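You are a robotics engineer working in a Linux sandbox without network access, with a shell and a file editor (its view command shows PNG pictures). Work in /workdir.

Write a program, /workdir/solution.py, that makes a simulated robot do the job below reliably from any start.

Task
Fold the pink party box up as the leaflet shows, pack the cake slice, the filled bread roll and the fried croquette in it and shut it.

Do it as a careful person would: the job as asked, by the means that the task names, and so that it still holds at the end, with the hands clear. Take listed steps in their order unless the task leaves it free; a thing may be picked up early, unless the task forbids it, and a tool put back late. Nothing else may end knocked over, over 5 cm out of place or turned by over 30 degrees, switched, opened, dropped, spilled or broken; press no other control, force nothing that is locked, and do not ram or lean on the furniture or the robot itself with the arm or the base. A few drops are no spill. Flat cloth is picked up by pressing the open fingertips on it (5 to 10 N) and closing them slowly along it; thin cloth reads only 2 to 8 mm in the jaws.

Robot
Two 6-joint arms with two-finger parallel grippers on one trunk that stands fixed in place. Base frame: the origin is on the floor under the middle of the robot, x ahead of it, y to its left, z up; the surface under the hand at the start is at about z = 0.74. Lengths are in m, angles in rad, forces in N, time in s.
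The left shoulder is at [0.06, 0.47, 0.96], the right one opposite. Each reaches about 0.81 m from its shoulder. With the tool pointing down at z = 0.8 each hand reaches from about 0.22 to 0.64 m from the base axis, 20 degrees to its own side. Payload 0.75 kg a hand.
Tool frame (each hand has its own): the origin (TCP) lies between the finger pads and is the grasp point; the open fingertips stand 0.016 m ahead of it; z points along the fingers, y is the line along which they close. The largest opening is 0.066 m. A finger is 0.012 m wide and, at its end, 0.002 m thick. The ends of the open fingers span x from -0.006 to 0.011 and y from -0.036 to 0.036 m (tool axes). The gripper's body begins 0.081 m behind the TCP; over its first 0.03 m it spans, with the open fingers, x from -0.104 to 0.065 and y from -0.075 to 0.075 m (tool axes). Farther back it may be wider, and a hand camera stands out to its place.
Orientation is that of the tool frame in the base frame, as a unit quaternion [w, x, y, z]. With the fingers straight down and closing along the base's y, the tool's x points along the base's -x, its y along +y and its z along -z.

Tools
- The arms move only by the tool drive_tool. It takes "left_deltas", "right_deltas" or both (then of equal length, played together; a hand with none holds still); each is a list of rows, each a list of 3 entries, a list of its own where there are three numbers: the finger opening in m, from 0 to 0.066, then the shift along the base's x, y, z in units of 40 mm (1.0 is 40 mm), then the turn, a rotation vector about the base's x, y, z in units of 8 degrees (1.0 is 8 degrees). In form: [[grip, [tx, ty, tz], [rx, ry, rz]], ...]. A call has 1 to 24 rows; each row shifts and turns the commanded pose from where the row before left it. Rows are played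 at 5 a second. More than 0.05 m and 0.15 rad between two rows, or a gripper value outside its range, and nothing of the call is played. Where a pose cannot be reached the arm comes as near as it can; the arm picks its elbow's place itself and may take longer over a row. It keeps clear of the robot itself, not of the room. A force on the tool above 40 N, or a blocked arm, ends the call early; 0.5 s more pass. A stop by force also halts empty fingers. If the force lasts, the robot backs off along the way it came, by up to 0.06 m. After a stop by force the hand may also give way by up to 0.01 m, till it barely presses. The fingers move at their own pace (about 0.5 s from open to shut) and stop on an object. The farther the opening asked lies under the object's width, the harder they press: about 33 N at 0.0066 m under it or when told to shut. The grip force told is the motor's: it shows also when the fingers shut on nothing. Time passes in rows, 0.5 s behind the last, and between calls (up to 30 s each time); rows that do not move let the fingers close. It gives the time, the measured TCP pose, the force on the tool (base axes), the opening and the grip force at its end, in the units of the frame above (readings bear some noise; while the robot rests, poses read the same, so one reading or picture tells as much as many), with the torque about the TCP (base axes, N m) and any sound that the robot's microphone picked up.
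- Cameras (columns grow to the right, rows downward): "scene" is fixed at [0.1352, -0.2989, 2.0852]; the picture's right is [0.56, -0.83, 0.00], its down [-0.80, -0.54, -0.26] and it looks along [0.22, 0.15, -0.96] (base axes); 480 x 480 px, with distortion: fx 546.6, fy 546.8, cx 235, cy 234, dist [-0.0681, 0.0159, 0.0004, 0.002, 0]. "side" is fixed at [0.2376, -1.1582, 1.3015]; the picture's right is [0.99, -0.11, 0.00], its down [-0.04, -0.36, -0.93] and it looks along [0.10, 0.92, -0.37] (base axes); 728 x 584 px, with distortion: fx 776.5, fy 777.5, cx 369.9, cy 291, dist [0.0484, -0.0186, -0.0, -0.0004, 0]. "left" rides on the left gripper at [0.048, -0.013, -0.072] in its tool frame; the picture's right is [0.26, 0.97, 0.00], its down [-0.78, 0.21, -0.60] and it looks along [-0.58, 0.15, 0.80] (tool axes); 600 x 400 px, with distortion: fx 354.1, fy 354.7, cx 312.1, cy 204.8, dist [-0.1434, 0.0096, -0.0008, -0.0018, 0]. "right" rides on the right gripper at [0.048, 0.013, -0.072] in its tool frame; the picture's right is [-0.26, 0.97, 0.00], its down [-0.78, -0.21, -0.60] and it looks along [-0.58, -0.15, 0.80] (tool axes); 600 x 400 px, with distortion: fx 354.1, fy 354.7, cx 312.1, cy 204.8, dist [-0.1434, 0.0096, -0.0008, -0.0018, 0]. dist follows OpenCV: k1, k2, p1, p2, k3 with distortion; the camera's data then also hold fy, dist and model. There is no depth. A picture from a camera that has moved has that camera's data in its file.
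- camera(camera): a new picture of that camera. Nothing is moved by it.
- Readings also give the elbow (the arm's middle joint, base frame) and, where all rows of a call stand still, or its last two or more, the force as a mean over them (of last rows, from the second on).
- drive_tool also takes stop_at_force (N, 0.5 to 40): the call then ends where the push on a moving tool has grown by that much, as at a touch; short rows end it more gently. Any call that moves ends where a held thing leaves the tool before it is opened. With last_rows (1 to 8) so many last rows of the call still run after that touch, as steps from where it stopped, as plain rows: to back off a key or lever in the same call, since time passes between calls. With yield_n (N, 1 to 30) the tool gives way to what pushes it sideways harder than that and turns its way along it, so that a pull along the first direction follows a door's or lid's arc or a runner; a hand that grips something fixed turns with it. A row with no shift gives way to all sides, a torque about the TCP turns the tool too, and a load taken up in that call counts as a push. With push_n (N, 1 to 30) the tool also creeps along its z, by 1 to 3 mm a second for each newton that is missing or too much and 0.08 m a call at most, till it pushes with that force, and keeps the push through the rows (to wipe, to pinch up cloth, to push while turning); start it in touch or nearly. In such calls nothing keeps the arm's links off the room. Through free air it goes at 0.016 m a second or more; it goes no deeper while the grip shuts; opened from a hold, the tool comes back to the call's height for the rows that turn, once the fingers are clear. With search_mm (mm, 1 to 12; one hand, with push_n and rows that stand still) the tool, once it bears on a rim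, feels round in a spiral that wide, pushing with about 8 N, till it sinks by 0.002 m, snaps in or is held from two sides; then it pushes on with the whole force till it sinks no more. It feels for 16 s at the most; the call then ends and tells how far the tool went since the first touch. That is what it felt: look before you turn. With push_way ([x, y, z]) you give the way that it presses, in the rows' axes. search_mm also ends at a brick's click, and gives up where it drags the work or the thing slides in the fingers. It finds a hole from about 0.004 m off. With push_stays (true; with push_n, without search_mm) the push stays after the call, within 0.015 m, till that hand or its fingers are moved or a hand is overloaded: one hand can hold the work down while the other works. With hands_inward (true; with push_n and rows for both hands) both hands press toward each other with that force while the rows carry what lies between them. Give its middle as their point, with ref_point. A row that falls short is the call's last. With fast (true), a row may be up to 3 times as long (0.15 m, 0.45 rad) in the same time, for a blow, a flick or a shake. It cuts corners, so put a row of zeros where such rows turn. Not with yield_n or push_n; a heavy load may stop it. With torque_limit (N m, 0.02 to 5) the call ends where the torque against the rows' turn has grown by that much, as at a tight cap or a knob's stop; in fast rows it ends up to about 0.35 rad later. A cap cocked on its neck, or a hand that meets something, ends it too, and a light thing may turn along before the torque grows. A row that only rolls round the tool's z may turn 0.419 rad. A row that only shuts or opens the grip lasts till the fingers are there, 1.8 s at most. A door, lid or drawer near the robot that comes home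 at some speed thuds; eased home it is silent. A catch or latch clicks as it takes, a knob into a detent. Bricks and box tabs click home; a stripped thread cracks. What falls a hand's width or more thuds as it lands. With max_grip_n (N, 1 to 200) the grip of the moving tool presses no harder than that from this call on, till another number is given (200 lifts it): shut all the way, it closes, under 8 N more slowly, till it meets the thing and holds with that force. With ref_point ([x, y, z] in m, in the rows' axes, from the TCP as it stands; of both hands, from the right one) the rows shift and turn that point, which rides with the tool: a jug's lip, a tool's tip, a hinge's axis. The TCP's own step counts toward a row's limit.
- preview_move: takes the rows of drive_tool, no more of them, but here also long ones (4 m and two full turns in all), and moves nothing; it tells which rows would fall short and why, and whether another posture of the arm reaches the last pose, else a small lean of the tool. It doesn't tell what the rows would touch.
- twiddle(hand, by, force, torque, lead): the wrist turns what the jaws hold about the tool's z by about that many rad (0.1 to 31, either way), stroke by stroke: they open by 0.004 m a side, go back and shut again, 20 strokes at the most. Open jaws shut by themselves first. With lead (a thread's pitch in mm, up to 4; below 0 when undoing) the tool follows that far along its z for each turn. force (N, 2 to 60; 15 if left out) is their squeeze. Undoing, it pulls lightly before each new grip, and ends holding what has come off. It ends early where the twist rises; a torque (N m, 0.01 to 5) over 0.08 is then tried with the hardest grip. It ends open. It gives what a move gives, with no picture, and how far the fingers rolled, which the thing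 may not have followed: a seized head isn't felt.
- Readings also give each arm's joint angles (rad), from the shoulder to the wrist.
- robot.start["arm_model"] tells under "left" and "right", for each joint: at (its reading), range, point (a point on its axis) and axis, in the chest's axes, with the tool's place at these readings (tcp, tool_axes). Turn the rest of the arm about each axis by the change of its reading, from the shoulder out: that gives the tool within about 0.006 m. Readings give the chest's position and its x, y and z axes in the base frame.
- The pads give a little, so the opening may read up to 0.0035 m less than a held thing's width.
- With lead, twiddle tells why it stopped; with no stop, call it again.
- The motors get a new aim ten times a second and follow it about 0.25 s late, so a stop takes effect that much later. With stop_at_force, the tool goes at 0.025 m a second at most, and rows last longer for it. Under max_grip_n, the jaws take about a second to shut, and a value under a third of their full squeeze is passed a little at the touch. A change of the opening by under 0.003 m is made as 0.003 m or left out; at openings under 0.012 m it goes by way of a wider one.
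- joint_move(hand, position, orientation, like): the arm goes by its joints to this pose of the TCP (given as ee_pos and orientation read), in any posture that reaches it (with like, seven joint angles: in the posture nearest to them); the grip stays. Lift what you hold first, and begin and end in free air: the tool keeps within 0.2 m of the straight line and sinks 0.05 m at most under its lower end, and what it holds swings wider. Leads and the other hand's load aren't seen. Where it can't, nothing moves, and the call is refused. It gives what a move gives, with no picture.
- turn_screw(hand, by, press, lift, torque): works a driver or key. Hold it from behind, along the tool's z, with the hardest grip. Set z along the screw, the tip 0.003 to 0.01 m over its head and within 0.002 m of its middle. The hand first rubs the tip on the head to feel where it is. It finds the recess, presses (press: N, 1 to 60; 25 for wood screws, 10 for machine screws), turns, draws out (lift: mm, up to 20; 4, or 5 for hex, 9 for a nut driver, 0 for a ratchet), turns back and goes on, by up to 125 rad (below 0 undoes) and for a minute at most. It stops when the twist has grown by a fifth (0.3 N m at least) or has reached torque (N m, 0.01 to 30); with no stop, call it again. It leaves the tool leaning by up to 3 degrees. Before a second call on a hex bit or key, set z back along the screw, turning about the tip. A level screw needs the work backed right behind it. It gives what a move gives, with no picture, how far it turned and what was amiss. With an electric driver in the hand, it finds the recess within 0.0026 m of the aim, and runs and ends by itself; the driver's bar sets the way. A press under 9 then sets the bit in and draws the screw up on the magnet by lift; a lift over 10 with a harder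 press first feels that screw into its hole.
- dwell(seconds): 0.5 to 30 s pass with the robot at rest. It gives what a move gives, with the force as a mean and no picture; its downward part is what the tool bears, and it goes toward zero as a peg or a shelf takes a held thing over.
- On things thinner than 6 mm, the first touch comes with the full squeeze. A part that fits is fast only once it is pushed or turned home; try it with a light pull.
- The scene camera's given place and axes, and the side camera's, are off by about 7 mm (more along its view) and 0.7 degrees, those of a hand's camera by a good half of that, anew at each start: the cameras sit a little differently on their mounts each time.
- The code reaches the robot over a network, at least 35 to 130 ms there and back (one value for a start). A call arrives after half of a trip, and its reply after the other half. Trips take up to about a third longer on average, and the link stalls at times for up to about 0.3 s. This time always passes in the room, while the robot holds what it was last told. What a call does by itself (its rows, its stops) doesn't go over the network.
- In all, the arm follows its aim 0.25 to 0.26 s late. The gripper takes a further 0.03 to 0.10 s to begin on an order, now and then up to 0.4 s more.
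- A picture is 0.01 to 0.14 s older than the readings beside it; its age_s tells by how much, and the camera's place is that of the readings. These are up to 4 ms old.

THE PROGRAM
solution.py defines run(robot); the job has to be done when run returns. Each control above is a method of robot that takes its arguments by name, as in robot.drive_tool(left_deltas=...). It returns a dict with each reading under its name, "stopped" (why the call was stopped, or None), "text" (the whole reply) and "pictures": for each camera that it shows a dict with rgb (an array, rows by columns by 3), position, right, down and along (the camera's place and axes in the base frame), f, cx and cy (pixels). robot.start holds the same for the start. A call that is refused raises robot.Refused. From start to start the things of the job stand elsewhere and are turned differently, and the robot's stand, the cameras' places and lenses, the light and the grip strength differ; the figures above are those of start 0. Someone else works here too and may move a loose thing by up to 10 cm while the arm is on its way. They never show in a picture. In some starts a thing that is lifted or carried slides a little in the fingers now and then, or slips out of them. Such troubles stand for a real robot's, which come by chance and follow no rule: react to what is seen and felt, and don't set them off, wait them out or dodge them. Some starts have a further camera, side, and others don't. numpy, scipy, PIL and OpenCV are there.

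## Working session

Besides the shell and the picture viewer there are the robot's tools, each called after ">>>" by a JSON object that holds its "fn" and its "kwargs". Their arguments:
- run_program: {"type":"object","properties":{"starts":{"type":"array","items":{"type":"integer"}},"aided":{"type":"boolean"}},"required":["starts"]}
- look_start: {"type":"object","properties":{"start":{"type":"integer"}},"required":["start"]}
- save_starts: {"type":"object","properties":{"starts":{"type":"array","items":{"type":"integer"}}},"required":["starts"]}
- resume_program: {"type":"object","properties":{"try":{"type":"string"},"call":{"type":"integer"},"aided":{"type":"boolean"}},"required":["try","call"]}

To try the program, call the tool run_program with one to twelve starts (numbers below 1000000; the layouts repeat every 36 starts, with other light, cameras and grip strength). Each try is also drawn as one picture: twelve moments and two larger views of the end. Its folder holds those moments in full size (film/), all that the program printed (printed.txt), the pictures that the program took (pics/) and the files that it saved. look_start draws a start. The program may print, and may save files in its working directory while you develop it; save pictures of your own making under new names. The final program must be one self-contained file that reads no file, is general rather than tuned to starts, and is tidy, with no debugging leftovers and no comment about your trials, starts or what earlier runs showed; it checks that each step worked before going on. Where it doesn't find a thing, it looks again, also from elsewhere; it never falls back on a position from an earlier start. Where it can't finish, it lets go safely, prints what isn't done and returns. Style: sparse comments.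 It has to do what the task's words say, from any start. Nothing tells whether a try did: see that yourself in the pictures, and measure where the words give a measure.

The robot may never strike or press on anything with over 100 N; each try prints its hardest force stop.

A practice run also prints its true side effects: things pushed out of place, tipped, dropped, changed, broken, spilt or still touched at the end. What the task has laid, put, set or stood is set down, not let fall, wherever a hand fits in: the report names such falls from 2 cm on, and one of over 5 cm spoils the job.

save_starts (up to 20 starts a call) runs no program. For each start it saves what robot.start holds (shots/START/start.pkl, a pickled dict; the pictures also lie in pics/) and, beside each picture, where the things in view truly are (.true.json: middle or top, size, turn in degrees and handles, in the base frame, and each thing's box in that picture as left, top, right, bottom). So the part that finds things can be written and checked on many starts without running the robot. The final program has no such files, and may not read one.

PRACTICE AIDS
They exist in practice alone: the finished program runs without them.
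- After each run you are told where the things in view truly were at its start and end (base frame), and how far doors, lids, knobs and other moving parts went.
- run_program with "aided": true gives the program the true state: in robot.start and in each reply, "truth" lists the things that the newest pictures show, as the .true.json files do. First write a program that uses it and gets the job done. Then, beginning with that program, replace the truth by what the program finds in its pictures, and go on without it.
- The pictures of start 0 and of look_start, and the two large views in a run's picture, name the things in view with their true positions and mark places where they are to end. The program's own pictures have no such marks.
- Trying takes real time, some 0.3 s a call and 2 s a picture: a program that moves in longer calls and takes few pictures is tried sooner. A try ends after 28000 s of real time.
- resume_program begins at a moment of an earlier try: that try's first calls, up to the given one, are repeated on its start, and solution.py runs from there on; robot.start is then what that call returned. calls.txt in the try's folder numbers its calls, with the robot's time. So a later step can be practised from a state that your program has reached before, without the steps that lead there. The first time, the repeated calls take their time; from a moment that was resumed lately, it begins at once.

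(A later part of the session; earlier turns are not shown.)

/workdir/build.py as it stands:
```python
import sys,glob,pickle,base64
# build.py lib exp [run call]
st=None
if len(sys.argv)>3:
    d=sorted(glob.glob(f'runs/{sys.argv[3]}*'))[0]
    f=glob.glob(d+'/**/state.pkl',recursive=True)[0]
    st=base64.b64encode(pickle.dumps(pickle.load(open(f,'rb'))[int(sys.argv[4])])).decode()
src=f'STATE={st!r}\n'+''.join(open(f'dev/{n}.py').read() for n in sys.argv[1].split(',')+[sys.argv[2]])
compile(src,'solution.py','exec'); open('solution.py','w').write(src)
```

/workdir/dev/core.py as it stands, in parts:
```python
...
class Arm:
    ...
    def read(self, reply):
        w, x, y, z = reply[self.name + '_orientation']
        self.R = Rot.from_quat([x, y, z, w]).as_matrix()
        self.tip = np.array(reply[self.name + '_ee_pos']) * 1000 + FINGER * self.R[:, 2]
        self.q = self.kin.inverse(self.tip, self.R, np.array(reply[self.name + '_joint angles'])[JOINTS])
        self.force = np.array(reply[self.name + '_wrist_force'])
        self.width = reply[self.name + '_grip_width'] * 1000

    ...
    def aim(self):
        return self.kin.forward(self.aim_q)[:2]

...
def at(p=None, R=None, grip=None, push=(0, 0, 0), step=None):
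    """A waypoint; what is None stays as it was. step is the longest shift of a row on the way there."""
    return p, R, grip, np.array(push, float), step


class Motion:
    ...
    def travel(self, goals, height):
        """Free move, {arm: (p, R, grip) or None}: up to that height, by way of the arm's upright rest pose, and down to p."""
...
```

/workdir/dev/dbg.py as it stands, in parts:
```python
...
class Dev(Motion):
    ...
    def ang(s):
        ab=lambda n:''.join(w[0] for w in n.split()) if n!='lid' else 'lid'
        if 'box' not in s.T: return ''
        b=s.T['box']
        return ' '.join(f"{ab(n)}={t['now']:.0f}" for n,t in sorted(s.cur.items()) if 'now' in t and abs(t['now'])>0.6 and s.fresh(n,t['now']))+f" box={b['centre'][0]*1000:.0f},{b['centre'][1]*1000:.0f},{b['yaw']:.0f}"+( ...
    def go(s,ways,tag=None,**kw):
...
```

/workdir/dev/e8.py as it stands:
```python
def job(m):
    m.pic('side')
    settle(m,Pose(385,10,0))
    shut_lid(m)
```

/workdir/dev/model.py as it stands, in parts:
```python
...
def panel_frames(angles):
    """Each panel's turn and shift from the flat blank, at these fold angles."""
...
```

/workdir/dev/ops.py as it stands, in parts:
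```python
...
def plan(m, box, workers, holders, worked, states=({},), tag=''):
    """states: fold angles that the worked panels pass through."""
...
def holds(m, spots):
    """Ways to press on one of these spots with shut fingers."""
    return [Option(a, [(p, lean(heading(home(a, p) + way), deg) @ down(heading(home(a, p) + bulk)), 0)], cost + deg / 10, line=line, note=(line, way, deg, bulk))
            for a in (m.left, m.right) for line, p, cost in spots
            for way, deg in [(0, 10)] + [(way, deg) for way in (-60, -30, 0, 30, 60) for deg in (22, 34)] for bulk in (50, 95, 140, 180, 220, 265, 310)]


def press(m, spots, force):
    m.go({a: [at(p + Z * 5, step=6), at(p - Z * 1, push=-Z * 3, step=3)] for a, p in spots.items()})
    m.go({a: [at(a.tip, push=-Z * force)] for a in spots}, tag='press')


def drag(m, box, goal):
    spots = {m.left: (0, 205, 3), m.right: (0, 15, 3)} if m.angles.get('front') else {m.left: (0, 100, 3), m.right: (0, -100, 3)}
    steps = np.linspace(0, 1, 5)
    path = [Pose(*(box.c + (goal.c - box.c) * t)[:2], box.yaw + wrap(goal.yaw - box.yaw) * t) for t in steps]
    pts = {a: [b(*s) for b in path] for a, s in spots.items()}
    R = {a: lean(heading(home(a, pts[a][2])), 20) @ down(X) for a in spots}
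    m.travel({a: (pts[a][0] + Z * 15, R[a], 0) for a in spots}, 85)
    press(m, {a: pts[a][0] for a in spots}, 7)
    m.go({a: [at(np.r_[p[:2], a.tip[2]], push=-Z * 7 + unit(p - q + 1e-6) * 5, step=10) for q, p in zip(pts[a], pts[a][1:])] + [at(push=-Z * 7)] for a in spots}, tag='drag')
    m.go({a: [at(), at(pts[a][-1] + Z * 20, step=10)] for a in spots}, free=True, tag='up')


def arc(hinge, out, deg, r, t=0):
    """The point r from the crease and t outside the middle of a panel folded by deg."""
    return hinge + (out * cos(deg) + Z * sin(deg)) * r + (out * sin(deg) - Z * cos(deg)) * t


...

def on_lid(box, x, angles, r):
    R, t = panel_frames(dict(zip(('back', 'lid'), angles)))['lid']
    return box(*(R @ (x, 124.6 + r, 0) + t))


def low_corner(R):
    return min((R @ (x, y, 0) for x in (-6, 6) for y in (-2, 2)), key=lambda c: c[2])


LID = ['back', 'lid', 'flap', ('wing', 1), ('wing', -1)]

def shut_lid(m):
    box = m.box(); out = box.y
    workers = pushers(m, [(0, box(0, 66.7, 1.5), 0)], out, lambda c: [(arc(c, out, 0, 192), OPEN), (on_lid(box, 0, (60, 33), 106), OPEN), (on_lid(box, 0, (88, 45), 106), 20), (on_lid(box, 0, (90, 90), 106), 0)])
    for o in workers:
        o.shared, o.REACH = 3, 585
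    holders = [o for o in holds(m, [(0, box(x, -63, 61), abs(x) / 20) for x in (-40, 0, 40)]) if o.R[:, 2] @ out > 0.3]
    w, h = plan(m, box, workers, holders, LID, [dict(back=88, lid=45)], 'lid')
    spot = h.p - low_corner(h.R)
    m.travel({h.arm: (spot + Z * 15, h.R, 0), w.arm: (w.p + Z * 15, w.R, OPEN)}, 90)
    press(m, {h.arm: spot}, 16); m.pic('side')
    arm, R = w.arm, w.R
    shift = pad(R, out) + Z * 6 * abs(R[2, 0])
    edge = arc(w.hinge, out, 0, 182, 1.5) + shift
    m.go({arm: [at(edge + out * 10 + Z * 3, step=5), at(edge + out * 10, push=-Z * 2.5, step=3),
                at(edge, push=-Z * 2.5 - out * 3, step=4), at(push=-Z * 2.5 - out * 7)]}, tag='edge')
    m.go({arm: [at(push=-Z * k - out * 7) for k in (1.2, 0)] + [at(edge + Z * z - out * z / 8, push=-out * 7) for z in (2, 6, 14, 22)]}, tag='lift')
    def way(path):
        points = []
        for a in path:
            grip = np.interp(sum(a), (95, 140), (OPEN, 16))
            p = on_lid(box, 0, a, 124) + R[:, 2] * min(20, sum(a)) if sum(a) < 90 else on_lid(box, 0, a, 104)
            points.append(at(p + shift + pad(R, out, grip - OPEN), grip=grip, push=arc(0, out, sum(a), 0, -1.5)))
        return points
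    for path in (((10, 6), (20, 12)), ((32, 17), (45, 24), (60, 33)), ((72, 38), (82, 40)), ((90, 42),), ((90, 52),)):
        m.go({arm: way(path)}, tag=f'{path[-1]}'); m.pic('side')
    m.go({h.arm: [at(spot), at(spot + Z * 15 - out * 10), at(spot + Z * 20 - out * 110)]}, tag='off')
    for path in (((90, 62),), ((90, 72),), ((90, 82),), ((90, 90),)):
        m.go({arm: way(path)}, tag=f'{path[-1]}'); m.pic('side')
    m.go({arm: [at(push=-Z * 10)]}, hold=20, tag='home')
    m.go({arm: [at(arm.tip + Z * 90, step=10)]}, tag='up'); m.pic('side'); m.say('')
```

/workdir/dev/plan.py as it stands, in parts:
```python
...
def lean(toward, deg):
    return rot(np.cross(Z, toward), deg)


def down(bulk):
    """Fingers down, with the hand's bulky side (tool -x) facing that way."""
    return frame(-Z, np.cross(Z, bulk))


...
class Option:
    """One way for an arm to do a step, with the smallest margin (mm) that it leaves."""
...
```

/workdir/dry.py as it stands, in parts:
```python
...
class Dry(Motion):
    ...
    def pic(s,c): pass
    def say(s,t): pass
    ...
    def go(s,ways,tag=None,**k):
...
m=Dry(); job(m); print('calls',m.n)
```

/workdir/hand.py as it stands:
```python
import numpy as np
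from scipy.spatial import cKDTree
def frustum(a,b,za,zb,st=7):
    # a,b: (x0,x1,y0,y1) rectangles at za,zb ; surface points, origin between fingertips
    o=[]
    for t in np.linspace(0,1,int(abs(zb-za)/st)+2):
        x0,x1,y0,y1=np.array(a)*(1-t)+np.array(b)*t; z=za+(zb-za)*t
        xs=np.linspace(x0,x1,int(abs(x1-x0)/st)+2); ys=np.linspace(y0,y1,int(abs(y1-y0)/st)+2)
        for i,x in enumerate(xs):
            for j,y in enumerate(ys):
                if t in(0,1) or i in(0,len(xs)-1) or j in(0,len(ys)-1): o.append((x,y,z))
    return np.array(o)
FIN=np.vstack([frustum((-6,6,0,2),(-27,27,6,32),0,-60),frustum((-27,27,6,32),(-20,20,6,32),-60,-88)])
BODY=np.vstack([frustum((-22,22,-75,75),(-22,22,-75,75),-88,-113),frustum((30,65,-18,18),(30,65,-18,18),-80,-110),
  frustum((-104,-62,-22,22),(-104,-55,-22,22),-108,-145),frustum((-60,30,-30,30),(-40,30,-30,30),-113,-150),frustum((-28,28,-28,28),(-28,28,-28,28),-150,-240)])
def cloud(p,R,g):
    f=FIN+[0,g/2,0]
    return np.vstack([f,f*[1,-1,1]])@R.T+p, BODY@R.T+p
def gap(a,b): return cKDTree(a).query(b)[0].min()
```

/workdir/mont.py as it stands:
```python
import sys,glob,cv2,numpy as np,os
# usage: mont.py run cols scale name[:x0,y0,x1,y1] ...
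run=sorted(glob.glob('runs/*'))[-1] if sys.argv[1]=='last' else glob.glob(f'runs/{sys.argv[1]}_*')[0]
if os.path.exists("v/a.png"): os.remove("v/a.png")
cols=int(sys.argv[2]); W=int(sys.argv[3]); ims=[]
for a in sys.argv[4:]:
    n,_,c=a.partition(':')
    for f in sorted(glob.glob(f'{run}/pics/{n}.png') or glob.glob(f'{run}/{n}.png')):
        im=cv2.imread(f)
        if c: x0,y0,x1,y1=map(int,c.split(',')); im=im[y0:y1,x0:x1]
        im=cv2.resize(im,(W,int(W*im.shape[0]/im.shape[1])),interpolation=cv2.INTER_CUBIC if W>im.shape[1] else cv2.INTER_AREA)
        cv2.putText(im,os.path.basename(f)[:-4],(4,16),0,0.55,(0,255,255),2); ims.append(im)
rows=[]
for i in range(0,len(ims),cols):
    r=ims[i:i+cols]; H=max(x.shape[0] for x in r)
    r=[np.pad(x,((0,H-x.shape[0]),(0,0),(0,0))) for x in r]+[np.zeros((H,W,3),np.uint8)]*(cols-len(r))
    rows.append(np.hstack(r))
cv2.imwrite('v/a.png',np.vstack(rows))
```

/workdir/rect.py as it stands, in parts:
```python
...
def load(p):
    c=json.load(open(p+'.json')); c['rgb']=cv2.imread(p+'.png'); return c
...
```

```bash
cd /workdir && ls v runs/050_start0 runs/050_start0/pics | head -100; cat runs/050_start0/printed.txt; python3 -c "
import json
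d=json.load(open('shots/0/pics/000_scene.true.json'))
for t in (d if isinstance(d,list) else d.get('things',d)): print(t)
"
```

```text
runs/050_start0:
calls.txt
film
film.png
pics
printed.txt
solution.py
state.pkl

runs/050_start0/pics:
255_side.json
255_side.png
256_side.json
256_side.png
262_side.json
262_side.png
269_side.json
269_side.png
274_side.json
274_side.png
278_side.json
278_side.png
280_side.json
280_side.png
282_side.json
282_side.png
284_side.json
284_side.png
286_side.json
286_side.png
290_side.json
290_side.png
292_side.json
292_side.png
294_side.json
294_side.png
296_side.json
296_side.png
299_side.json
299_side.png

v:
a.png
b.png
c.png
f1.txt
f2.txt
f3.txt
m0.png
m1.png
m2.png
#210 press l: e=[0 0 0] F=[-2  1 17] g=0 r: e=[0 0 0] F=[-1 -3 12] g=0 | fw=90 iw=85 lbe=86 llw=101 ls=90 lf=85 rbe=84 rlw=101 rs=90 box=408,-118,4
#211 drag l: e=[ 5 -2  1] F=[2 0 2] g=0 r: e=[-1 -3 -1] F=[-7 -6 12] g=0 | lf=75 wt=94 box=387,-8,0
#212 up l: e=[ 5 -2  1] F=[ 4 -2 -4] g=0 r: e=[ 7 -4  0] F=[-1  0 -4] g=0 | lf=82 box=387,-8,0
#216 press l: e=[0 0 0] F=[-2  2 15] g=0 r: e=[0 0 0] F=[-7 -7 12] g=0 |  box=387,-8,0
#217 drag l: e=[ 1 -2  1] F=[0 1 3] g=0 r: e=[ 3 -2  0] F=[-6 -6 12] g=0 |  box=383,7,-1
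#218 up l: e=[ 2 -3  2] F=[ 4 -2 -3] g=0 r: e=[ 6 -3 -1] F=[ 0  2 -4] g=0 |  box=383,7,-1
plan lid left (0, 10, 12, -1) m=8(wrist) right (0, 30, 34, 265) m=15(things) apart=24
#223 press r: e=[ 0 -1  0] F=[-4 -1 19] g=0 |  box=383,7,-1
#225 edge l: e=[-2 -1  1] F=[-3  9  3] g=66 | lf=88 box=384,5,-1
#226 lift l: e=[-1  0  0] F=[ 0  8 -5] g=66 | bw=3 lid=4 lf=96 box=384,5,-1
#227 (20, 12) l: e=[ 1 10 -2] F=[-1  8 -2] g=66 | bw=9 lid=16 box=385,5,-2
#229 (60, 33) l: e=[-6 -3  2] F=[-5  7 -1] g=66 |  box=385,5,-2
#231 (82, 40) l: e=[-6 -1  1] F=[-4  8 -2] g=36 |  box=385,5,-2
#233 (90, 42) l: e=[-6 -1  1] F=[-5  8 -1] g=25 |  box=385,5,-2
#235 (90, 52) l: e=[-4  0  0] F=[-5  9  0] g=16 |  box=385,5,-2
#237 off r: e=[ 5 -2  0] F=[ 5  4 -3] g=0 |  box=385,7,-2
#238 (90, 62) l: e=[-4  0  0] F=[-6  9  0] g=16 |  box=385,7,-2
#240 (90, 72) l: e=[-3  2 -1] F=[-4  8  1] g=16 |  box=385,7,-2
#242 (90, 82) l: e=[-1  2  0] F=[-4  9  1] g=16 |  box=385,7,-2
#244 (90, 90) l: e=[-1  2  0] F=[2 0 3] g=16 |  box=385,7,-2
#246 home l: e=[ -6   7 -18] F=[2 0 1] g=16 |  box=385,7,-2
#247 up l: e=[-3  0  2] F=[ 0 -1 -3] g=16 |  box=385,7,-2
#248  |  box=385,7,-2
{'name': 'pink party box', 'centre': [0.442, 0.023, 0.741], 'size': [0.163, 0.133, 0.003], 'yaw': 6.0, 'tilt': 0, 'foot_top_z': [0.74, 0.743], 'box': [167, 173, 241, 249]}
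{'name': 'cake slice', 'centre': [0.299, -0.232, 0.754], 'size': [0.054, 0.042, 0.028], 'yaw': -64.0, 'tilt': 0, 'foot_top_z': [0.74, 0.768], 'box': [244, 300, 268, 321]}
{'name': 'pink party box inside', 'top': [0.442, 0.025, 0.743], 'size': [0.136, 0.096], 'yaw': 6.0}
{'name': 'filled bread roll', 'centre': [0.508, -0.228, 0.754], 'size': [0.051, 0.051, 0.028], 'yaw': -114.0, 'tilt': 0, 'foot_top_z': [0.74, 0.768], 'box': [290, 231, 311, 251]}
{'name': 'fried croquette', 'centre': [0.609, -0.286, 0.75], 'size': [0.058, 0.024, 0.021], 'yaw': 136.0, 'tilt': 0, 'foot_top_z': [0.74, 0.761], 'box': [329, 215, 353, 228]}
{'name': 'pink party box left side', 'centre': [0.332, 0.012, 0.741], 'moves': 'turns', 'axis': [-0.11, 0.99, 0.0], 'pivot': [0.361, 0.015, 0.741], 'now': -0.0, 'shut_open': [90.0, 0.0], 'box': [155, 234, 210, 269]}
{'name': 'pink party box inner wall', 'centre': [0.459, -0.136, 0.741], 'handles': [[0.461, -0.156, 0.741]], 'moves': 'turns', 'axis': [-0.99, -0.11, 0.0], 'pivot': [0.456, -0.107, 0.741], 'now': -0.0, 'shut_open': [90.0, 0.0], 'box': [234, 207, 282, 269]}
{'name': 'pink party box left front ear', 'centre': [0.342, -0.08, 0.741], 'handles': [[0.355, -0.102, 0.741]], 'moves': 'turns', 'axis': [-0.99, -0.11, 0.0], 'pivot': [0.338, -0.051, 0.741], 'now': -0.0, 'shut_open': [90.0, 0.0], 'box': [199, 250, 230, 276]}
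{'name': 'pink party box left back ear', 'centre': [0.322, 0.104, 0.741], 'handles': [[0.331, 0.128, 0.741]], 'moves': 'turns', 'axis': [0.99, 0.11, 0.0], 'pivot': [0.325, 0.075, 0.741], 'now': 0.0, 'shut_open': [90.0, 0.0], 'box': [142, 227, 162, 244]}
{'name': 'pink party box wall top', 'centre': [0.455, -0.104, 0.741], 'moves': 'turns', 'axis': [-0.99, -0.11, 0.0], 'pivot': [0.455, -0.1, 0.741], 'now': -0.0, 'shut_open': [90.0, 0.0], 'box': [232, 206, 263, 260]}
{'name': 'pink party box front wall', 'centre': [0.452, -0.072, 0.741], 'moves': 'turns', 'axis': [-0.99, -0.11, 0.0], 'pivot': [0.449, -0.043, 0.741], 'now': -0.0, 'shut_open': [90.0, 0.0], 'box': [211, 195, 262, 260]}
{'name': 'pink party box back wall', 'centre': [0.432, 0.119, 0.741], 'moves': 'turns', 'axis': [0.99, 0.11, 0.0], 'pivot': [0.435, 0.09, 0.741], 'now': -0.0, 'shut_open': [90.0, 0.0], 'box': [158, 170, 196, 223]}
{'name': 'pink party box left lid wing', 'centre': [0.324, 0.201, 0.741], 'handles': [[0.302, 0.214, 0.741]], 'moves': 'turns', 'axis': [-0.11, 0.99, 0.0], 'pivot': [0.346, 0.201, 0.741], 'now': 0.0, 'shut_open': [90.0, 0.0], 'box': [112, 213, 133, 220]}
{'name': 'pink party box lid', 'centre': [0.422, 0.209, 0.741], 'moves': 'turns', 'axis': [0.99, 0.11, 0.0], 'pivot': [0.429, 0.147, 0.741], 'now': -0.0, 'shut_open': [90.0, 0.0], 'box': [121, 145, 163, 180]}
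{'name': 'pink party box right side', 'centre': [0.552, 0.035, 0.741], 'moves': 'turns', 'axis': [0.11, -0.99, 0.0], 'pivot': [0.523, 0.032, 0.741], 'now': -0.0, 'shut_open': [90.0, 0.0], 'box': [198, 155, 250, 194]}
{'name': 'pink party box right front ear', 'centre': [0.562, -0.057, 0.741], 'handles': [[0.56, -0.08, 0.741]], 'moves': 'turns', 'axis': [-0.99, -0.11, 0.0], 'pivot': [0.559, -0.028, 0.741], 'now': -0.0, 'shut_open': [90.0, 0.0], 'box': [241, 177, 269, 203]}
```

View /workdir/start0/pics/000_side.png

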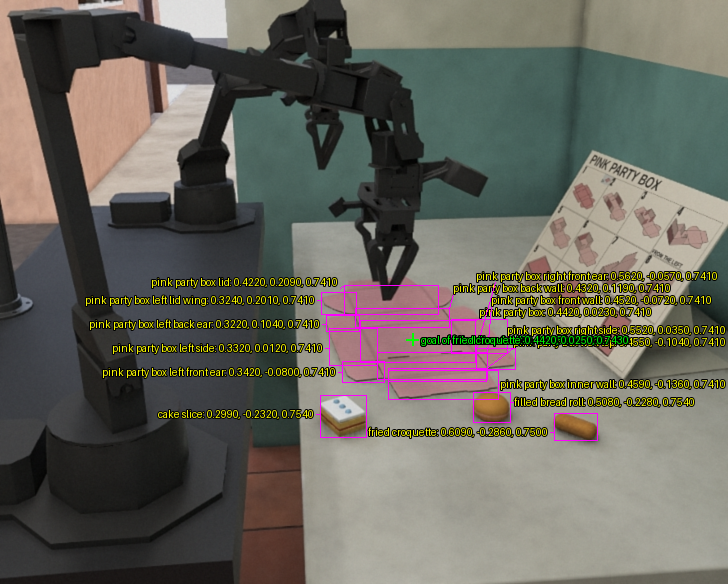

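```bash
cd /workdir && python3 - <<'E'
s=open('dev/ops.py').read()
s=s[:s.index('def shut_lid')]
s=s.replace("{m.left: (0, 205, 3), m.right: (0, 15, 3)}","{m.left: (0, 165, 3), m.right: (0, 15, 3)}")
s+='''def shut_lid(m):
    box = m.box(); out = box.y
    arm, other = m.left, m.right
    holders = [o for o in holds(m, [(0, box(x, -63, 61), abs(x) / 20) for x in (-40, 0, 40)]) if o.R[:, 2] @ out > 0.3]
    workers = []
    for bulk in (-1, 1):
        R = lean(out, 33) @ down(box.x * bulk)
        workers.append(Option(arm, [(box(0, 258, 3), R, 0), (on_lid(box, 0, (60, 30), 100), R, 0), (on_lid(box, 0, (90, 90), 55), R, 0)], note=bulk))
    w, h = plan(m, box, workers, holders, LID, [dict(back=88, lid=45)], 'lid')
    spot = h.p - low_corner(h.R)
    m.travel({h.arm: (spot + Z * 15, h.R, 0), w.arm: (w.p + Z * 15, w.R, 0)}, 90)
    press(m, {h.arm: spot}, 16); m.pic('side')
    R = w.R
    edge = box(0, 250.3, 1.5)
    m.go({arm: [at(edge + out * 10 + Z * 3, step=5), at(edge + out * 10, push=-Z * 2.5, step=3),
                at(edge, push=-Z * 2.5 - out * 3, step=4), at(push=-Z * 2.5 - out * 7)]}, tag='edge')
    m.go({arm: [at(push=-Z * k - out * 7) for k in (1.2, 0)] + [at(edge + Z * z - out * z / 8, push=-out * 7) for z in (2, 6, 14, 22)]}, tag='lift')
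    m.go({arm: [at(on_lid(box, 0, a, 124) + out * 2, push=-out * 5) for a in ((6, 10), (9, 16), (12, 22))]}, hold=8, tag='lift2'); m.pic('side')
    m.go({arm: [at(on_lid(box, 0, (9, 16), 140)), at(box(0, 258, 10))]}, tag='drop'); m.pic('side')
    under = -Z * 24 - out * 3
    for path in (((0, 16), (8, 18), (16, 20)), ((25, 22), (35, 25), (45, 28)), ((56, 30),)):
        m.go({arm: [at(on_lid(box, 0, a, 124) + under, push=-out * 1.5) for a in path]}, tag=f'{path[-1]}'); m.pic('side')
    def way(path, r):
        return [at(on_lid(box, 0, a, r) + arc(0, out, sum(a), 0, 1.5), push=arc(0, out, sum(a), 0, -1.5)) for a in path]
    for path in (((58, 30),), ((74, 30),), ((88, 32),), ((90, 42),), ((90, 52),)):
        m.go({arm: way(path, 58)}, tag=f'{path[-1]}'); m.pic('side')
    m.go({h.arm: [at(spot), at(spot + Z * 15 - out * 10), at(spot + Z * 20 - out * 110)]}, tag='off')
    for path in (((90, 62),), ((90, 72),), ((90, 82),), ((90, 90),)):
        m.go({arm: way(path, 58)}, tag=f'{path[-1]}'); m.pic('side')
    m.go({arm: [at(push=-Z * 10)]}, hold=20, tag='home'); m.pic('side')
    m.go({arm: [at(arm.tip + Z * 90, step=10)]}, tag='up'); m.pic('side'); m.say('')
'''
open('dev/ops.py','w').write(s)
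E
python3 build.py core,model,dbg,plan,ops e8 049 206 && cat dry.py && python3 dry.py plan,ops t 385 10 0 2>&1 | tail -3; cat dev/t.py
```

```text
import sys,pickle
from hand import *
STATE=None
for n in ['core','model','dbg']+sys.argv[1].split(',')+[sys.argv[2]]: exec(open(f'dev/{n}.py').read())
def boxcloud(pose,angles):
    o={}
    for n,(R,t) in panel_frames(angles).items():
        poly=np.array(PANELS[n][3],np.float32); lo,hi=poly.min(0),poly.max(0)
        g=[(x,y,1.5) for x in np.linspace(lo[0],hi[0],int((hi[0]-lo[0])/5)+2) for y in np.linspace(lo[1],hi[1],int((hi[1]-lo[1])/5)+2) if cv2.pointPolygonTest(poly,(float(x),float(y)),True)>-0.5]
        o[n]=(np.array(g)@R.T+t)@pose.R.T+pose.c
    return o
class Dry(Motion):
    def __init__(s):
        st=pickle.load(open('shots/0/start.pkl','rb')); super().__init__(None,st); s.mem={}; s.n=0; s.angles={}; s.pose=Pose(*map(float,sys.argv[3:6])); s.strict=False; s.T={}
        for a in(s.left,s.right):
            a.read=lambda r,a=a:(setattr(a,'q',a.aim_q.copy()),setattr(a,'tip',a.aim()[0]),setattr(a,'R',a.aim()[1]),setattr(a,'width',a.grip))
            def row(p,R,g,f,a=a,old=a.row):
                r=old(p,R,g,f); a.trace.append((p,R,g,a.aim_q.copy())); return r
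            a.row=row
    def drive(s,**k): return {'stopped':None,'text':''}
    def pic(s,c): pass
    def say(s,t): pass
    def box(s): return s.pose
    def go(s,ways,tag=None,**k):
        for a in(s.left,s.right): a.trace=[]
        super().go(ways,**k); s.n+=1
        n=max(len(a.trace) for a in(s.left,s.right))
        for a in(s.left,s.right): a.trace=a.trace or [(*a.aim(),a.grip,a.aim_q)]*n
        bc=boxcloud(s.pose,s.angles); names=[k for k,v in bc.items() for _ in v]; tree=cKDTree(np.vstack(list(bc.values())))
        hh=999; w={a:dict(tab=999,plat=999,lim=999,q5=999,reach=0,body=(999,''),fin=(999,''),far=0) for a in ways}
        for i in range(n):
            c={a:cloud(*a.trace[i][:3]) for a in(s.left,s.right)}
            hh=min(hh,gap(*[np.vstack(v) for v in c.values()]))
            for a in ways:
                p,R,g,q=a.trace[i]; f,b=c[a]; d=w[a]; al=np.vstack([f,b])
                d['tab']=min(d['tab'],b[:,2].min()-TABLE); d['plat']=min(d['plat'],np.maximum(al[:,0]-184,al[:,2]-833).min())
                d['far']=max(d['far'],(al[:,0]-0.5*(al[:,2]-TABLE)).max())
                d['lim']=min(d['lim'],np.minimum(q-a.kin.range[:,0],a.kin.range[:,1]-q).min()/D); d['q5']=min(d['q5'],abs(q[4])/D); d['reach']=max(d['reach'],a.kin.reach(p,R))
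                for key,pts in(('body',b),('fin',f[(f-p)@R[:,2]<-20])):
                    dd,ii=tree.query(pts); j=dd.argmin()
                    if dd[j]<d[key][0]: d[key]=(dd[j],names[ii[j]])
        o=[]
        if hh<20: o.append(f'HH={hh:.0f}')
        for a,d in w.items():
            for k,t in(('tab',25),('plat',15),('lim',10),('q5',20)):
                if d[k]<t: o.append(f'{a.name[0]}.{k}={d[k]:.0f}')
            if d['reach']>578: o.append(f"{a.name[0]}.reach={d['reach']:.0f}")
            if d['far']>515: o.append(f"{a.name[0]}.far={d['far']:.0f}")
            for k,t in(('body',15),('fin',6)):
                if d[k][0]<t: o.append(f"{a.name[0]}.{k}={d[k][0]:.0f}{d[k][1]}")
        if o: print(s.n,tag,n,'rows',*o)
m=Dry(); job(m); print('calls',m.n)
41 roll12 2 rows HH=10
42 roll14 2 rows HH=17 r.body=13inner
calls 45
def job(m):
    m.angles={('side',1):68,('side',-1):68}
    for s,e in (1,1),(-1,1),(1,-1),(-1,-1): fold_ear(m,s,e)
    raise_front(m); roll_front(m)
```

>>> {"fn": "resume_program", "kwargs": {"try": "049_start0", "call": 206, "aided": true}}

```text
start 0: the program ran to its end; ended at 510 s after 53 calls; force stops 0; side effects: none; picture: runs/051_start0/film.png
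truly, at the start (base frame, m): pink party box middle [0.442, 0.023, 0.741], turned 6.0 degrees; cake slice middle [0.299, -0.232, 0.754], turned -64.0 degrees; pink party box inside top [0.442, 0.025, 0.743], turned 6.0 degrees; filled bread roll middle [0.508, -0.228, 0.754], turned -114.0 degrees; fried croquette middle [0.609, -0.286, 0.75], turned 136.0 degrees; pink party box left side middle [0.332, 0.012, 0.741], turned to -0.0 degrees (shut 90.0, open 0.0); pink party box inner wall middle [0.459, -0.136, 0.741], turned to -0.0 degrees (shut 90.0, open 0.0); pink party box left front ear middle [0.342, -0.08, 0.741], turned to -0.0 degrees (shut 90.0, open 0.0); pink party box left back ear middle [0.322, 0.104, 0.741], turned to 0.0 degrees (shut 90.0, open 0.0); pink party box wall top middle [0.455, -0.104, 0.741], turned to -0.0 degrees (shut 90.0, open 0.0); pink party box front wall middle [0.452, -0.072, 0.741], turned to -0.0 degrees (shut 90.0, open 0.0); pink party box back wall middle [0.432, 0.119, 0.741], turned to -0.0 degrees (shut 90.0, open 0.0); pink party box left lid wing middle [0.324, 0.201, 0.741], turned to 0.0 degrees (shut 90.0, open 0.0); pink party box lid middle [0.422, 0.209, 0.741], turned to -0.0 degrees (shut 90.0, open 0.0); pink party box right side middle [0.552, 0.035, 0.741], turned to -0.0 degrees (shut 90.0, open 0.0); pink party box right front ear middle [0.562, -0.057, 0.741], turned to -0.0 degrees (shut 90.0, open 0.0)
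truly, at the end (base frame, m): pink party box middle [0.385, 0.006, 0.741], turned -1.0 degrees; cake slice middle [0.299, -0.232, 0.754], turned -64.0 degrees; pink party box inside top [0.385, 0.008, 0.743], turned -1.0 degrees; filled bread roll middle [0.508, -0.228, 0.754], turned -114.0 degrees; fried croquette middle [0.609, -0.286, 0.75], turned 136.0 degrees; pink party box wall top middle [0.384, -0.057, 0.799], turned to 94.1 degrees (shut 90.0, open 0.0); pink party box front wall middle [0.383, -0.06, 0.771], turned to 89.5 degrees (shut 90.0, open 0.0); pink party box inner wall middle [0.384, -0.053, 0.77], turned to 85.2 degrees (shut 90.0, open 0.0); pink party box left back ear middle [0.335, 0.073, 0.77], turned to 85.5 degrees (shut 90.0, open 0.0); pink party box right back ear middle [0.439, 0.071, 0.771], turned to 84.3 degrees (shut 90.0, open 0.0); pink party box left side middle [0.304, 0.009, 0.771], turned to 90.0 degrees (shut 90.0, open 0.0); pink party box right side middle [0.467, 0.004, 0.771], turned to 89.9 degrees (shut 90.0, open 0.0); pink party box back wall middle [0.388, 0.102, 0.743], turned to 3.1 degrees (shut 90.0, open 0.0); pink party box left lid wing middle [0.317, 0.196, 0.769], turned to 101.2 degrees (shut 90.0, open 0.0); pink party box lid middle [0.39, 0.192, 0.748], turned to -0.2 degrees (shut 90.0, open 0.0); pink party box right lid wing middle [0.463, 0.193, 0.769], turned to 101.1 degrees (shut 90.0, open 0.0)
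truly, parts that move: pink party box left side turns from 90 (shut) to 0 (open) degrees: -0 at the start, -0 to 90 on the way, 90 at the end; pink party box inner wall turns from 90 (shut) to 0 (open) degrees: -0 at the start, -0 to 85.2 on the way, 85.2 at the end; pink party box left front ear turns from 90 (shut) to 0 (open) degrees: -0 at the start, -0 to -0 on the way, -0 at the end; pink party box left back ear turns from 90 (shut) to 0 (open) degrees: 0 at the start, 0 to 85.7 on the way, 85.5 at the end; pink party box wall top turns from 90 (shut) to 0 (open) degrees: -0 at the start, -0 to 94.1 on the way, 94.1 at the end; pink party box front wall turns from 90 (shut) to 0 (open) degrees: -0 at the start, -0 to 90.4 on the way, 89.5 at the end; pink party box back wall turns from 90 (shut) to 0 (open) degrees: -0 at the start, -0.1 to 18.3 on the way, 3.1 at the end; pink party box left lid wing turns from 90 (shut) to 0 (open) degrees: 0 at the start, 0 to 101.3 on the way, 101.2 at the end
#210 press l: e=[0 0 0] F=[-4  3 12] g=0 r: e=[0 0 0] F=[-3 -1 12] g=0 | fw=90 lbe=86 llw=101 ls=90 lf=102 rbe=84 rlw=101 rs=90 wt=94 box=408,-119,4
#211 drag l: e=[ 4 -2  1] F=[ 4 -1  1] g=0 r: e=[ 1 -4 -1] F=[-4 -3 12] g=0 |  box=390,-12,1
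#212 up l: e=[ 3 -3  1] F=[ 4 -4 -4] g=0 r: e=[ 5 -4 -1] F=[ 0  0 -5] g=0 |  box=390,-12,1
#216 press l: e=[0 0 0] F=[-1  2 13] g=0 r: e=[0 0 0] F=[ -9 -10  13] g=0 |  box=390,-12,1
#217 drag l: e=[1 0 1] F=[2 0 0] g=0 r: e=[2 1 0] F=[-2 -1 10] g=0 |  box=384,7,-1
#218 up l: e=[ 2 -2  1] F=[ 2 -2 -3] g=0 r: e=[ 8 -1  2] F=[ 2  4 -4] g=0 |  box=384,7,-1
plan lid left 1 m=26(wrist) right (0, 30, 22, 310) m=14(things) apart=22
#223 press r: e=[ 0 -1  0] F=[-5 -2 19] g=0 |  box=384,8,-1
#225 edge l: e=[ 1 -1 -1] F=[-5  8  4] g=0 |  box=384,8,-1
#226 lift l: e=[ 2 -2  0] F=[ 6  4 -5] g=0 | bw=5 lid=5 box=385,7,-2
#227 lift2 l: e=[ 0 -3  1] F=[ 1  2 -4] g=0 | bw=18 lid=14 box=385,7,-2
#229 drop l: e=[ 1 -1  2] F=[-3  0  3] g=0 | bw=3 box=385,7,-2
#231 (16, 20) l: e=[-1 -4  0] F=[ 0  0 -5] g=0 | lf=107 box=385,6,-1
#233 (45, 28) l: e=[-3 -4  0] F=[-4  3 -1] g=0 | lf=102 box=385,6,-1
#235 (56, 30) l: e=[-4 -3  0] F=[-6  4  0] g=0 |  box=385,6,-1
#237 (58, 30) l: e=[-3 -2  1] F=[0 0 2] g=0 |  box=385,6,-1
#239 (74, 30) l: e=[-4 -3  2] F=[-6  5  0] g=0 |  box=385,6,-1
#241 (88, 32) l: e=[-5 -4  2] F=[-6  5  0] g=0 |  box=385,6,-1
#243 (90, 42) l: e=[-4 -2  1] F=[-5  6  2] g=0 |  box=385,6,-1
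#245 (90, 52) l: e=[-2 -1  1] F=[-4  6  2] g=0 |  box=385,6,-1
#247 off r: e=[ 4 -2 -1] F=[ 6  4 -3] g=0 |  box=385,6,-1
#248 (90, 62) l: e=[-3 -2  1] F=[-5  6  0] g=0 |  box=385,6,-1
#250 (90, 72) l: e=[-2  0  0] F=[-6  6  2] g=0 |  box=385,6,-1
#252 (90, 82) l: e=[-1  0 -1] F=[-5  5  2] g=0 |  box=385,6,-1
#254 (90, 90) l: e=[-1  0  0] F=[-4  4  3] g=0 |  box=385,6,-1
#256 home l: e=[ -7   6 -17] F=[0 0 3] g=0 |  box=385,6,-1
#258 up l: e=[-2 -2  3] F=[ 2 -1 -4] g=0 |  box=385,6,-1
#259  |  box=385,6,-1
```

```bash
cd /workdir && python3 - <<'E'
s=open('dev/dbg.py').read()
s=s.replace("if 'now' in t and abs(t['now'])>0.6 and s.fresh","if 'now' in t and s.fresh")
open('dev/dbg.py','w').write(s)
s=open('dev/ops.py').read()
s=s[:s.index('def shut_lid')]
s=s.replace('''def on_lid(box, x, angles, r):
    R, t = panel_frames(dict(zip(('back', 'lid'), angles)))['lid']
    return box(*(R @ (x, 124.6 + r, 0) + t))''','''def on_lid(box, x, angles, r, inside=0):
    R, t = panel_frames(dict(zip(('back', 'lid'), angles)))['lid']
    return box(*(R @ (x, 124.6 + r, inside) + t))''')
s+='''def shut_lid(m):
    box = m.box(); out = box.y
    arm, other = m.left, m.right
    holders = [o for o in holds(m, [(0, box(x, -63, 61), abs(x) / 20) for x in (-40, 0, 40)]) if o.R[:, 2] @ out > 0.3]
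    workers = []
    for s in (-1, 1):
        for bulk in (-1, 1):
            way = [at(on_lid(box, s * 72, a, 68, 26), lean(-out, sum(a) * 0.38) @ down(out * bulk), 0) for a in ((0, 0), (10, 4), (25, 8), (45, 12), (66, 12))]
            workers.append(Option(arm, [way[i][:3] for i in (0, 2, 4)], way=way, note=(s, bulk)))
    w, h = plan(m, box, workers, holders, LID, [dict(back=88, lid=45)], 'lid')
    spot = h.p - low_corner(h.R)
    m.travel({h.arm: (spot + Z * 15, h.R, 0), w.arm: (w.p, w.R, 36)}, 90)
    press(m, {h.arm: spot}, 16); m.pic('side')
    m.go({arm: [at(grip=0)]}, hold=5, max_grip_n=6, tag='pinch')
    m.go({arm: w.way}, step=15, hold=20, tag='raise'); m.pic('side')
    m.go({arm: [w.way[-2], at(grip=30)]}, hold=3, max_grip_n=200, tag='let go')
    m.go({arm: [at(arm.tip + w.way[-2][1][:, 2] * -70)]}, tag='out'); m.pic('side'); m.say('')


def shut_lid2(m):
    box = m.box(); out = box.y
    arm, other = m.left, m.right
    R = lean(out, 33) @ down(box.x)
    under = -Z * 30 - out * 4
    m.travel({arm: (on_lid(box, 0, (25, 0), 124) + under + out * 25, R, 0)}, 210)
    for path in (((25, 5), (35, 15), (45, 24)), ((56, 28),)):
        m.go({arm: [at(on_lid(box, 0, a, 124) + under, push=-out * 1.5) for a in path]}, tag=f'{path[-1]}'); m.pic('side')
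    def way(path, r):
        return [at(on_lid(box, 0, a, r) + arc(0, out, sum(a), 0, 1.5), push=arc(0, out, sum(a), 0, -1.5)) for a in path]
    for path in (((60, 28),), ((74, 30),), ((88, 32),), ((90, 42),), ((90, 52),)):
        m.go({arm: way(path, 58)}, tag=f'{path[-1]}'); m.pic('side')
    spot = other.tip
    m.go({other: [at(spot), at(spot + Z * 15 - out * 10), at(spot + Z * 20 - out * 110)]}, tag='off')
    for path in (((90, 62),), ((90, 72),), ((90, 82),), ((90, 90),)):
        m.go({arm: way(path, 58)}, tag=f'{path[-1]}'); m.pic('side')
    m.go({arm: [at(push=-Z * 10)]}, hold=20, tag='home'); m.pic('side')
    m.go({arm: [at(arm.tip + Z * 90, step=10)]}, tag='up'); m.pic('side'); m.say('')
'''
open('dev/ops.py','w').write(s)
open('dev/e8.py','w').write('''def job(m):
    m.pic('side')
    shut_lid(m); shut_lid2(m)
''')
E
python3 build.py core,model,dbg,plan,ops e8 051 219; python3 - <<'E'
import pickle
d=pickle.load(open('/workdir/runs/051_start0/state.pkl','rb'))
print(d[219]['angles'])
E
sed -n 215,222p runs/051_start0/calls.txt | cut -c1-150
```

```text
{('side', 1): 90, ('ear', 1, 1): 85, ('ear', 1, -1): 85, ('side', -1): 90, ('ear', -1, 1): 85, ('ear', -1, -1): 85, 'front': 90, 'top': 90, 'inner': 90, ('wing', 1): 95, ('wing', -1): 95, 'flap': 100}
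215 462.7 s drive_tool
216 463.5 s drive_tool
217 465.1 s drive_tool
218 466.4 s drive_tool
219 466.5 s camera
220 472.0 s drive_tool
221 476.9 s drive_tool
222 478.3 s drive_tool
```

>>> {"fn": "resume_program", "kwargs": {"try": "051_start0", "call": 219, "aided": true}}

```text
start 0: the program ran to its end; ended at 521 s after 42 calls; force stops 0; side effects: cajita lid is still touched; picture: runs/052_start0/film.png
truly, at the start (base frame, m): pink party box middle [0.442, 0.023, 0.741], turned 6.0 degrees; cake slice middle [0.299, -0.232, 0.754], turned -64.0 degrees; pink party box inside top [0.442, 0.025, 0.743], turned 6.0 degrees; filled bread roll middle [0.508, -0.228, 0.754], turned -114.0 degrees; fried croquette middle [0.609, -0.286, 0.75], turned 136.0 degrees; pink party box left side middle [0.332, 0.012, 0.741], turned to -0.0 degrees (shut 90.0, open 0.0); pink party box inner wall middle [0.459, -0.136, 0.741], turned to -0.0 degrees (shut 90.0, open 0.0); pink party box left front ear middle [0.342, -0.08, 0.741], turned to -0.0 degrees (shut 90.0, open 0.0); pink party box left back ear middle [0.322, 0.104, 0.741], turned to 0.0 degrees (shut 90.0, open 0.0); pink party box wall top middle [0.455, -0.104, 0.741], turned to -0.0 degrees (shut 90.0, open 0.0); pink party box front wall middle [0.452, -0.072, 0.741], turned to -0.0 degrees (shut 90.0, open 0.0); pink party box back wall middle [0.432, 0.119, 0.741], turned to -0.0 degrees (shut 90.0, open 0.0); pink party box left lid wing middle [0.324, 0.201, 0.741], turned to 0.0 degrees (shut 90.0, open 0.0); pink party box lid middle [0.422, 0.209, 0.741], turned to -0.0 degrees (shut 90.0, open 0.0); pink party box right side middle [0.552, 0.035, 0.741], turned to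 -0.0 degrees (shut 90.0, open 0.0); pink party box right front ear middle [0.562, -0.057, 0.741], turned to -0.0 degrees (shut 90.0, open 0.0)
truly, at the end (base frame, m): pink party box middle [0.382, -0.02, 0.742], turned 0.0 degrees; cake slice middle [0.299, -0.232, 0.754], turned -64.0 degrees; pink party box inside top [0.382, -0.018, 0.743], turned 0.0 degrees; filled bread roll middle [0.508, -0.228, 0.754], turned -114.0 degrees; fried croquette middle [0.609, -0.286, 0.75], turned 136.0 degrees; pink party box lid flap middle [0.382, -0.011, 0.884], turned to 100.9 degrees (shut 90.0, open 0.0); pink party box lid middle [0.382, 0.039, 0.847], turned to 55.0 degrees (shut 90.0, open 0.0); pink party box right lid wing middle [0.455, 0.019, 0.839], turned to 101.1 degrees (shut 90.0, open 0.0); pink party box left lid wing middle [0.306, 0.019, 0.839], turned to 91.6 degrees (shut 90.0, open 0.0); pink party box wall top middle [0.381, -0.083, 0.799], turned to 94.1 degrees (shut 90.0, open 0.0); pink party box front wall middle [0.381, -0.087, 0.771], turned to 89.5 degrees (shut 90.0, open 0.0); pink party box inner wall middle [0.381, -0.079, 0.77], turned to 85.1 degrees (shut 90.0, open 0.0); pink party box back wall middle [0.382, 0.059, 0.768], turned to 66.0 degrees (shut 90.0, open 0.0); pink party box right back ear middle [0.434, 0.044, 0.771], turned to 88.1 degrees (shut 90.0, open 0.0); pink party box left back ear middle [0.33, 0.045, 0.77], turned to 88.3 degrees (shut 90.0, open 0.0); pink party box right side middle [0.463, -0.02, 0.771], turned to 89.8 degrees (shut 90.0, open 0.0)
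truly, parts that move: pink party box left side turns from 90 (shut) to 0 (open) degrees: -0 at the start, -0 to 90 on the way, 90 at the end; pink party box inner wall turns from 90 (shut) to 0 (open) degrees: -0 at the start, -0 to 85.1 on the way, 85.1 at the end; pink party box left front ear turns from 90 (shut) to 0 (open) degrees: -0 at the start, -0 to -0 on the way, -0 at the end; pink party box left back ear turns from 90 (shut) to 0 (open) degrees: 0 at the start, 0 to 90.1 on the way, 88.3 at the end; pink party box wall top turns from 90 (shut) to 0 (open) degrees: -0 at the start, -0 to 94.2 on the way, 94.1 at the end; pink party box front wall turns from 90 (shut) to 0 (open) degrees: -0 at the start, -0 to 90.4 on the way, 89.5 at the end; pink party box back wall turns from 90 (shut) to 0 (open) degrees: -0 at the start, -0.1 to 90.4 on the way, 66 at the end; pink party box left lid wing turns from 90 (shut) to 0 (open) degrees: 0 at the start, 0 to 101.3 on the way, 91.6 at the end
plan lid left (-1, 1) m=30(wrist) right (0, 30, 22, 310) m=14(things) apart=23
#224 press r: e=[0 0 0] F=[-4 -1 19] g=0 | fw=90 lbe=86 llw=101 ls=90 lf=101 rbe=84 rlw=101 rs=90 wt=94 box=385,8,-1
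#226 pinch l: e=[-2  1 -2] F=[-1  1  2] g=11 | llw=96 box=385,8,-1
#228 raise l: e=[-1  3  1] F=[-5 11  0] g=3 | bw=70 lbe=88 llw=92 rbe=88 box=386,8,-1 t2
#230 let go l: e=[-1  3 -2] F=[ 5 -9 -2] g=30 | bw=26 lbe=86 rbe=85 box=386,7,-1
#231 out l: e=[-1  1 -2] F=[-2  6 -1] g=30 |  box=386,7,-1
#232  |  box=386,7,-1
#235 (45, 24) l: e=[-4 -2  0] F=[ 0  1 -5] g=0 | bw=58 lbe=88 lid=5 rbe=88 box=387,6,-2
#237 (56, 28) l: e=[-3 -1 -1] F=[-6  4 -1] g=0 | bw=70 lid=7 box=387,6,-2
#239 (60, 28) l: e=[-3 -3  0] F=[0 0 3] g=0 |  box=387,6,-2
#241 (74, 30) l: e=[-4 -2 -2] F=[-5  5  1] g=0 | bw=85 lbe=89 rbe=89 box=387,6,-2
#243 (88, 32) l: e=[ 0 -1 -2] F=[-5  7  1] g=0 | bw=90 lid=24 box=387,6,-2
#245 (90, 42) l: e=[-1  0 -2] F=[-4  8  2] g=0 | lid=37 box=387,6,-2
#247 (90, 52) l: e=[-1  0 -2] F=[-4  7  3] g=0 | lid=47 box=387,6,-2
#249 off r: e=[ 7 -3  1] F=[ 6  4 -2] g=0 | lid=45 box=387,1,-1
#250 (90, 62) l: e=[ 0 -2  0] F=[-5  6  3] g=0 | lid=53 box=388,-1,-1
#252 (90, 72) l: e=[-1 -3  2] F=[-5  4  5] g=0 | lid=63 box=388,-1,-1
#254 (90, 82) l: e=[-1 -4  1] F=[-4  4  3] g=0 | lid=75 box=388,-1,-1
#256 (90, 90) l: e=[-1 -4  2] F=[-4  4  4] g=0 | lid=83 box=388,-1,-1
#258 home l: e=[-4  1 -8] F=[ 1 -1 10] g=0 | lid=94 box=384,3,-1
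#260 up l: e=[-1  0  0] F=[ 0  0 -4] g=0 | bw=66 lid=55 box=382,-20,0
#261  |  box=382,-20,0
```

```bash
cd /workdir && cat > dev/e8.py <<'E'
def job(m):
    m.pic('side'); box=m.box(); arm=m.left
    R=arm.aim()[1]
    m.go({arm:[at(on_lid(box,0,(90,88),r)+Z*1.5,push=-Z*2,step=8) for r in (58,112)]},tag='slide'); m.pic('side')
    for f in (8,16,26):
        m.go({arm:[at(arm.tip,push=-Z*f)]},hold=8,tag=f'press{f}'); m.pic('scene')
    m.go({arm:[at(arm.tip),at(arm.tip+Z*12,step=4)]},hold=4,tag='up12'); m.pic('side')
    m.go({arm:[at(arm.tip+Z*120)]},tag='up'); m.pic('side'); m.say('')
E
python3 build.py core,model,dbg,plan,ops e8 052 257; python3 mont.py 052 3 500 'pics/*side.png:300,250,660,520' >/dev/null; ls runs/052_start0/pics/*.png | wc -l
```

```text
18Traceback (most recent call last):
  File "/workdir/mont.py", line 18, in <module>
    cv2.imwrite('v/a.png',np.vstack(rows))
                          ~~~~~~~~~^^^^^^
    return _nx.concatenate(arrs, 0, dtype=dtype, casting=casting)
           ~~~~~~~~~~~~~~~^^^^^^^^^^^^^^^^^^^^^^^^^^^^^^^^^^^^^^^
ValueError: need at least one array to concatenate
```

>>> {"fn": "resume_program", "kwargs": {"try": "052_start0", "call": 257, "aided": true}}

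```text
start 0: the program ran to its end; ended at 529 s after 13 calls; force stops 0; side effects: none; picture: runs/053_start0/film.png
truly, at the start (base frame, m): pink party box middle [0.442, 0.023, 0.741], turned 6.0 degrees; cake slice middle [0.299, -0.232, 0.754], turned -64.0 degrees; pink party box inside top [0.442, 0.025, 0.743], turned 6.0 degrees; filled bread roll middle [0.508, -0.228, 0.754], turned -114.0 degrees; fried croquette middle [0.609, -0.286, 0.75], turned 136.0 degrees; pink party box left side middle [0.332, 0.012, 0.741], turned to -0.0 degrees (shut 90.0, open 0.0); pink party box inner wall middle [0.459, -0.136, 0.741], turned to -0.0 degrees (shut 90.0, open 0.0); pink party box left front ear middle [0.342, -0.08, 0.741], turned to -0.0 degrees (shut 90.0, open 0.0); pink party box left back ear middle [0.322, 0.104, 0.741], turned to 0.0 degrees (shut 90.0, open 0.0); pink party box wall top middle [0.455, -0.104, 0.741], turned to -0.0 degrees (shut 90.0, open 0.0); pink party box front wall middle [0.452, -0.072, 0.741], turned to -0.0 degrees (shut 90.0, open 0.0); pink party box back wall middle [0.432, 0.119, 0.741], turned to -0.0 degrees (shut 90.0, open 0.0); pink party box left lid wing middle [0.324, 0.201, 0.741], turned to 0.0 degrees (shut 90.0, open 0.0); pink party box lid middle [0.422, 0.209, 0.741], turned to -0.0 degrees (shut 90.0, open 0.0); pink party box right side middle [0.552, 0.035, 0.741], turned to -0.0 degrees (shut 90.0, open 0.0); pink party box right front ear middle [0.562, -0.057, 0.741], turned to -0.0 degrees (shut 90.0, open 0.0)
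truly, at the end (base frame, m): pink party box middle [0.386, -0.065, 0.741], turned -1.0 degrees; cake slice middle [0.299, -0.232, 0.754], turned -64.0 degrees; pink party box inside top [0.386, -0.064, 0.743], turned -1.0 degrees; filled bread roll middle [0.508, -0.228, 0.754], turned -114.0 degrees; fried croquette middle [0.609, -0.286, 0.75], turned 136.0 degrees; pink party box lid flap middle [0.387, -0.016, 0.894], turned to 101.1 degrees (shut 90.0, open 0.0); pink party box wall top middle [0.385, -0.129, 0.799], turned to 94.1 degrees (shut 90.0, open 0.0); pink party box front wall middle [0.385, -0.132, 0.771], turned to 89.5 degrees (shut 90.0, open 0.0); pink party box inner wall middle [0.385, -0.125, 0.77], turned to 85.2 degrees (shut 90.0, open 0.0); pink party box lid middle [0.387, 0.022, 0.846], turned to 54.4 degrees (shut 90.0, open 0.0); pink party box right lid wing middle [0.46, 0.0, 0.843], turned to 101.1 degrees (shut 90.0, open 0.0); pink party box left lid wing middle [0.31, 0.001, 0.843], turned to 91.6 degrees (shut 90.0, open 0.0); pink party box right side middle [0.468, -0.066, 0.771], turned to 89.8 degrees (shut 90.0, open 0.0); pink party box left side middle [0.305, -0.065, 0.771], turned to 90.0 degrees (shut 90.0, open 0.0); pink party box right back ear middle [0.439, -0.001, 0.771], turned to 87.1 degrees (shut 90.0, open 0.0); pink party box left back ear middle [0.335, 0.0, 0.77], turned to 87.3 degrees (shut 90.0, open 0.0)
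truly, parts that move: pink party box left side turns from 90 (shut) to 0 (open) degrees: -0 at the start, -0 to 90 on the way, 90 at the end; pink party box inner wall turns from 90 (shut) to 0 (open) degrees: -0 at the start, -0 to 85.2 on the way, 85.2 at the end; pink party box left front ear turns from 90 (shut) to 0 (open) degrees: -0 at the start, -0 to -0 on the way, -0 at the end; pink party box left back ear turns from 90 (shut) to 0 (open) degrees: 0 at the start, 0 to 91.8 on the way, 87.3 at the end; pink party box wall top turns from 90 (shut) to 0 (open) degrees: -0 at the start, -0 to 94.2 on the way, 94.1 at the end; pink party box front wall turns from 90 (shut) to 0 (open) degrees: -0 at the start, -0 to 90.4 on the way, 89.5 at the end; pink party box back wall turns from 90 (shut) to 0 (open) degrees: -0 at the start, -0.1 to 90.5 on the way, 89.6 at the end; pink party box left lid wing turns from 90 (shut) to 0 (open) degrees: 0 at the start, 0 to 101.3 on the way, 91.6 at the end
#259 slide l: e=[-1  0 -1] F=[-5  8  3] g=0 | bw=90 fw=90 iw=85 lbe=90 llw=92 ls=90 lid=82 lf=101 rbe=90 rlw=101 wt=94 box=388,-57,-2
#261 press8 l: e=[ -2   2 -11] F=[ 3 -2  7] g=0 | lid=93 box=387,-55,-2
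#263 press16 l: e=[ 0 -1 -1] F=[ 0  2 23] g=0 | lbe=92 lf=103 box=387,-55,-2
#265 press26 l: e=[0 0 0] F=[-6  8 32] g=0 |  box=387,-55,-2
#267 up12 l: e=[ 0 -3  2] F=[ 1 -1 -4] g=0 | lbe=90 lid=81 lf=101 box=387,-56,-2
#269 up l: e=[ 0 -1  2] F=[ 0 -1 -4] g=0 | lbe=87 lid=54 rbe=87 rs=90 box=386,-65,-1
#270  |  box=386,-65,-1
```

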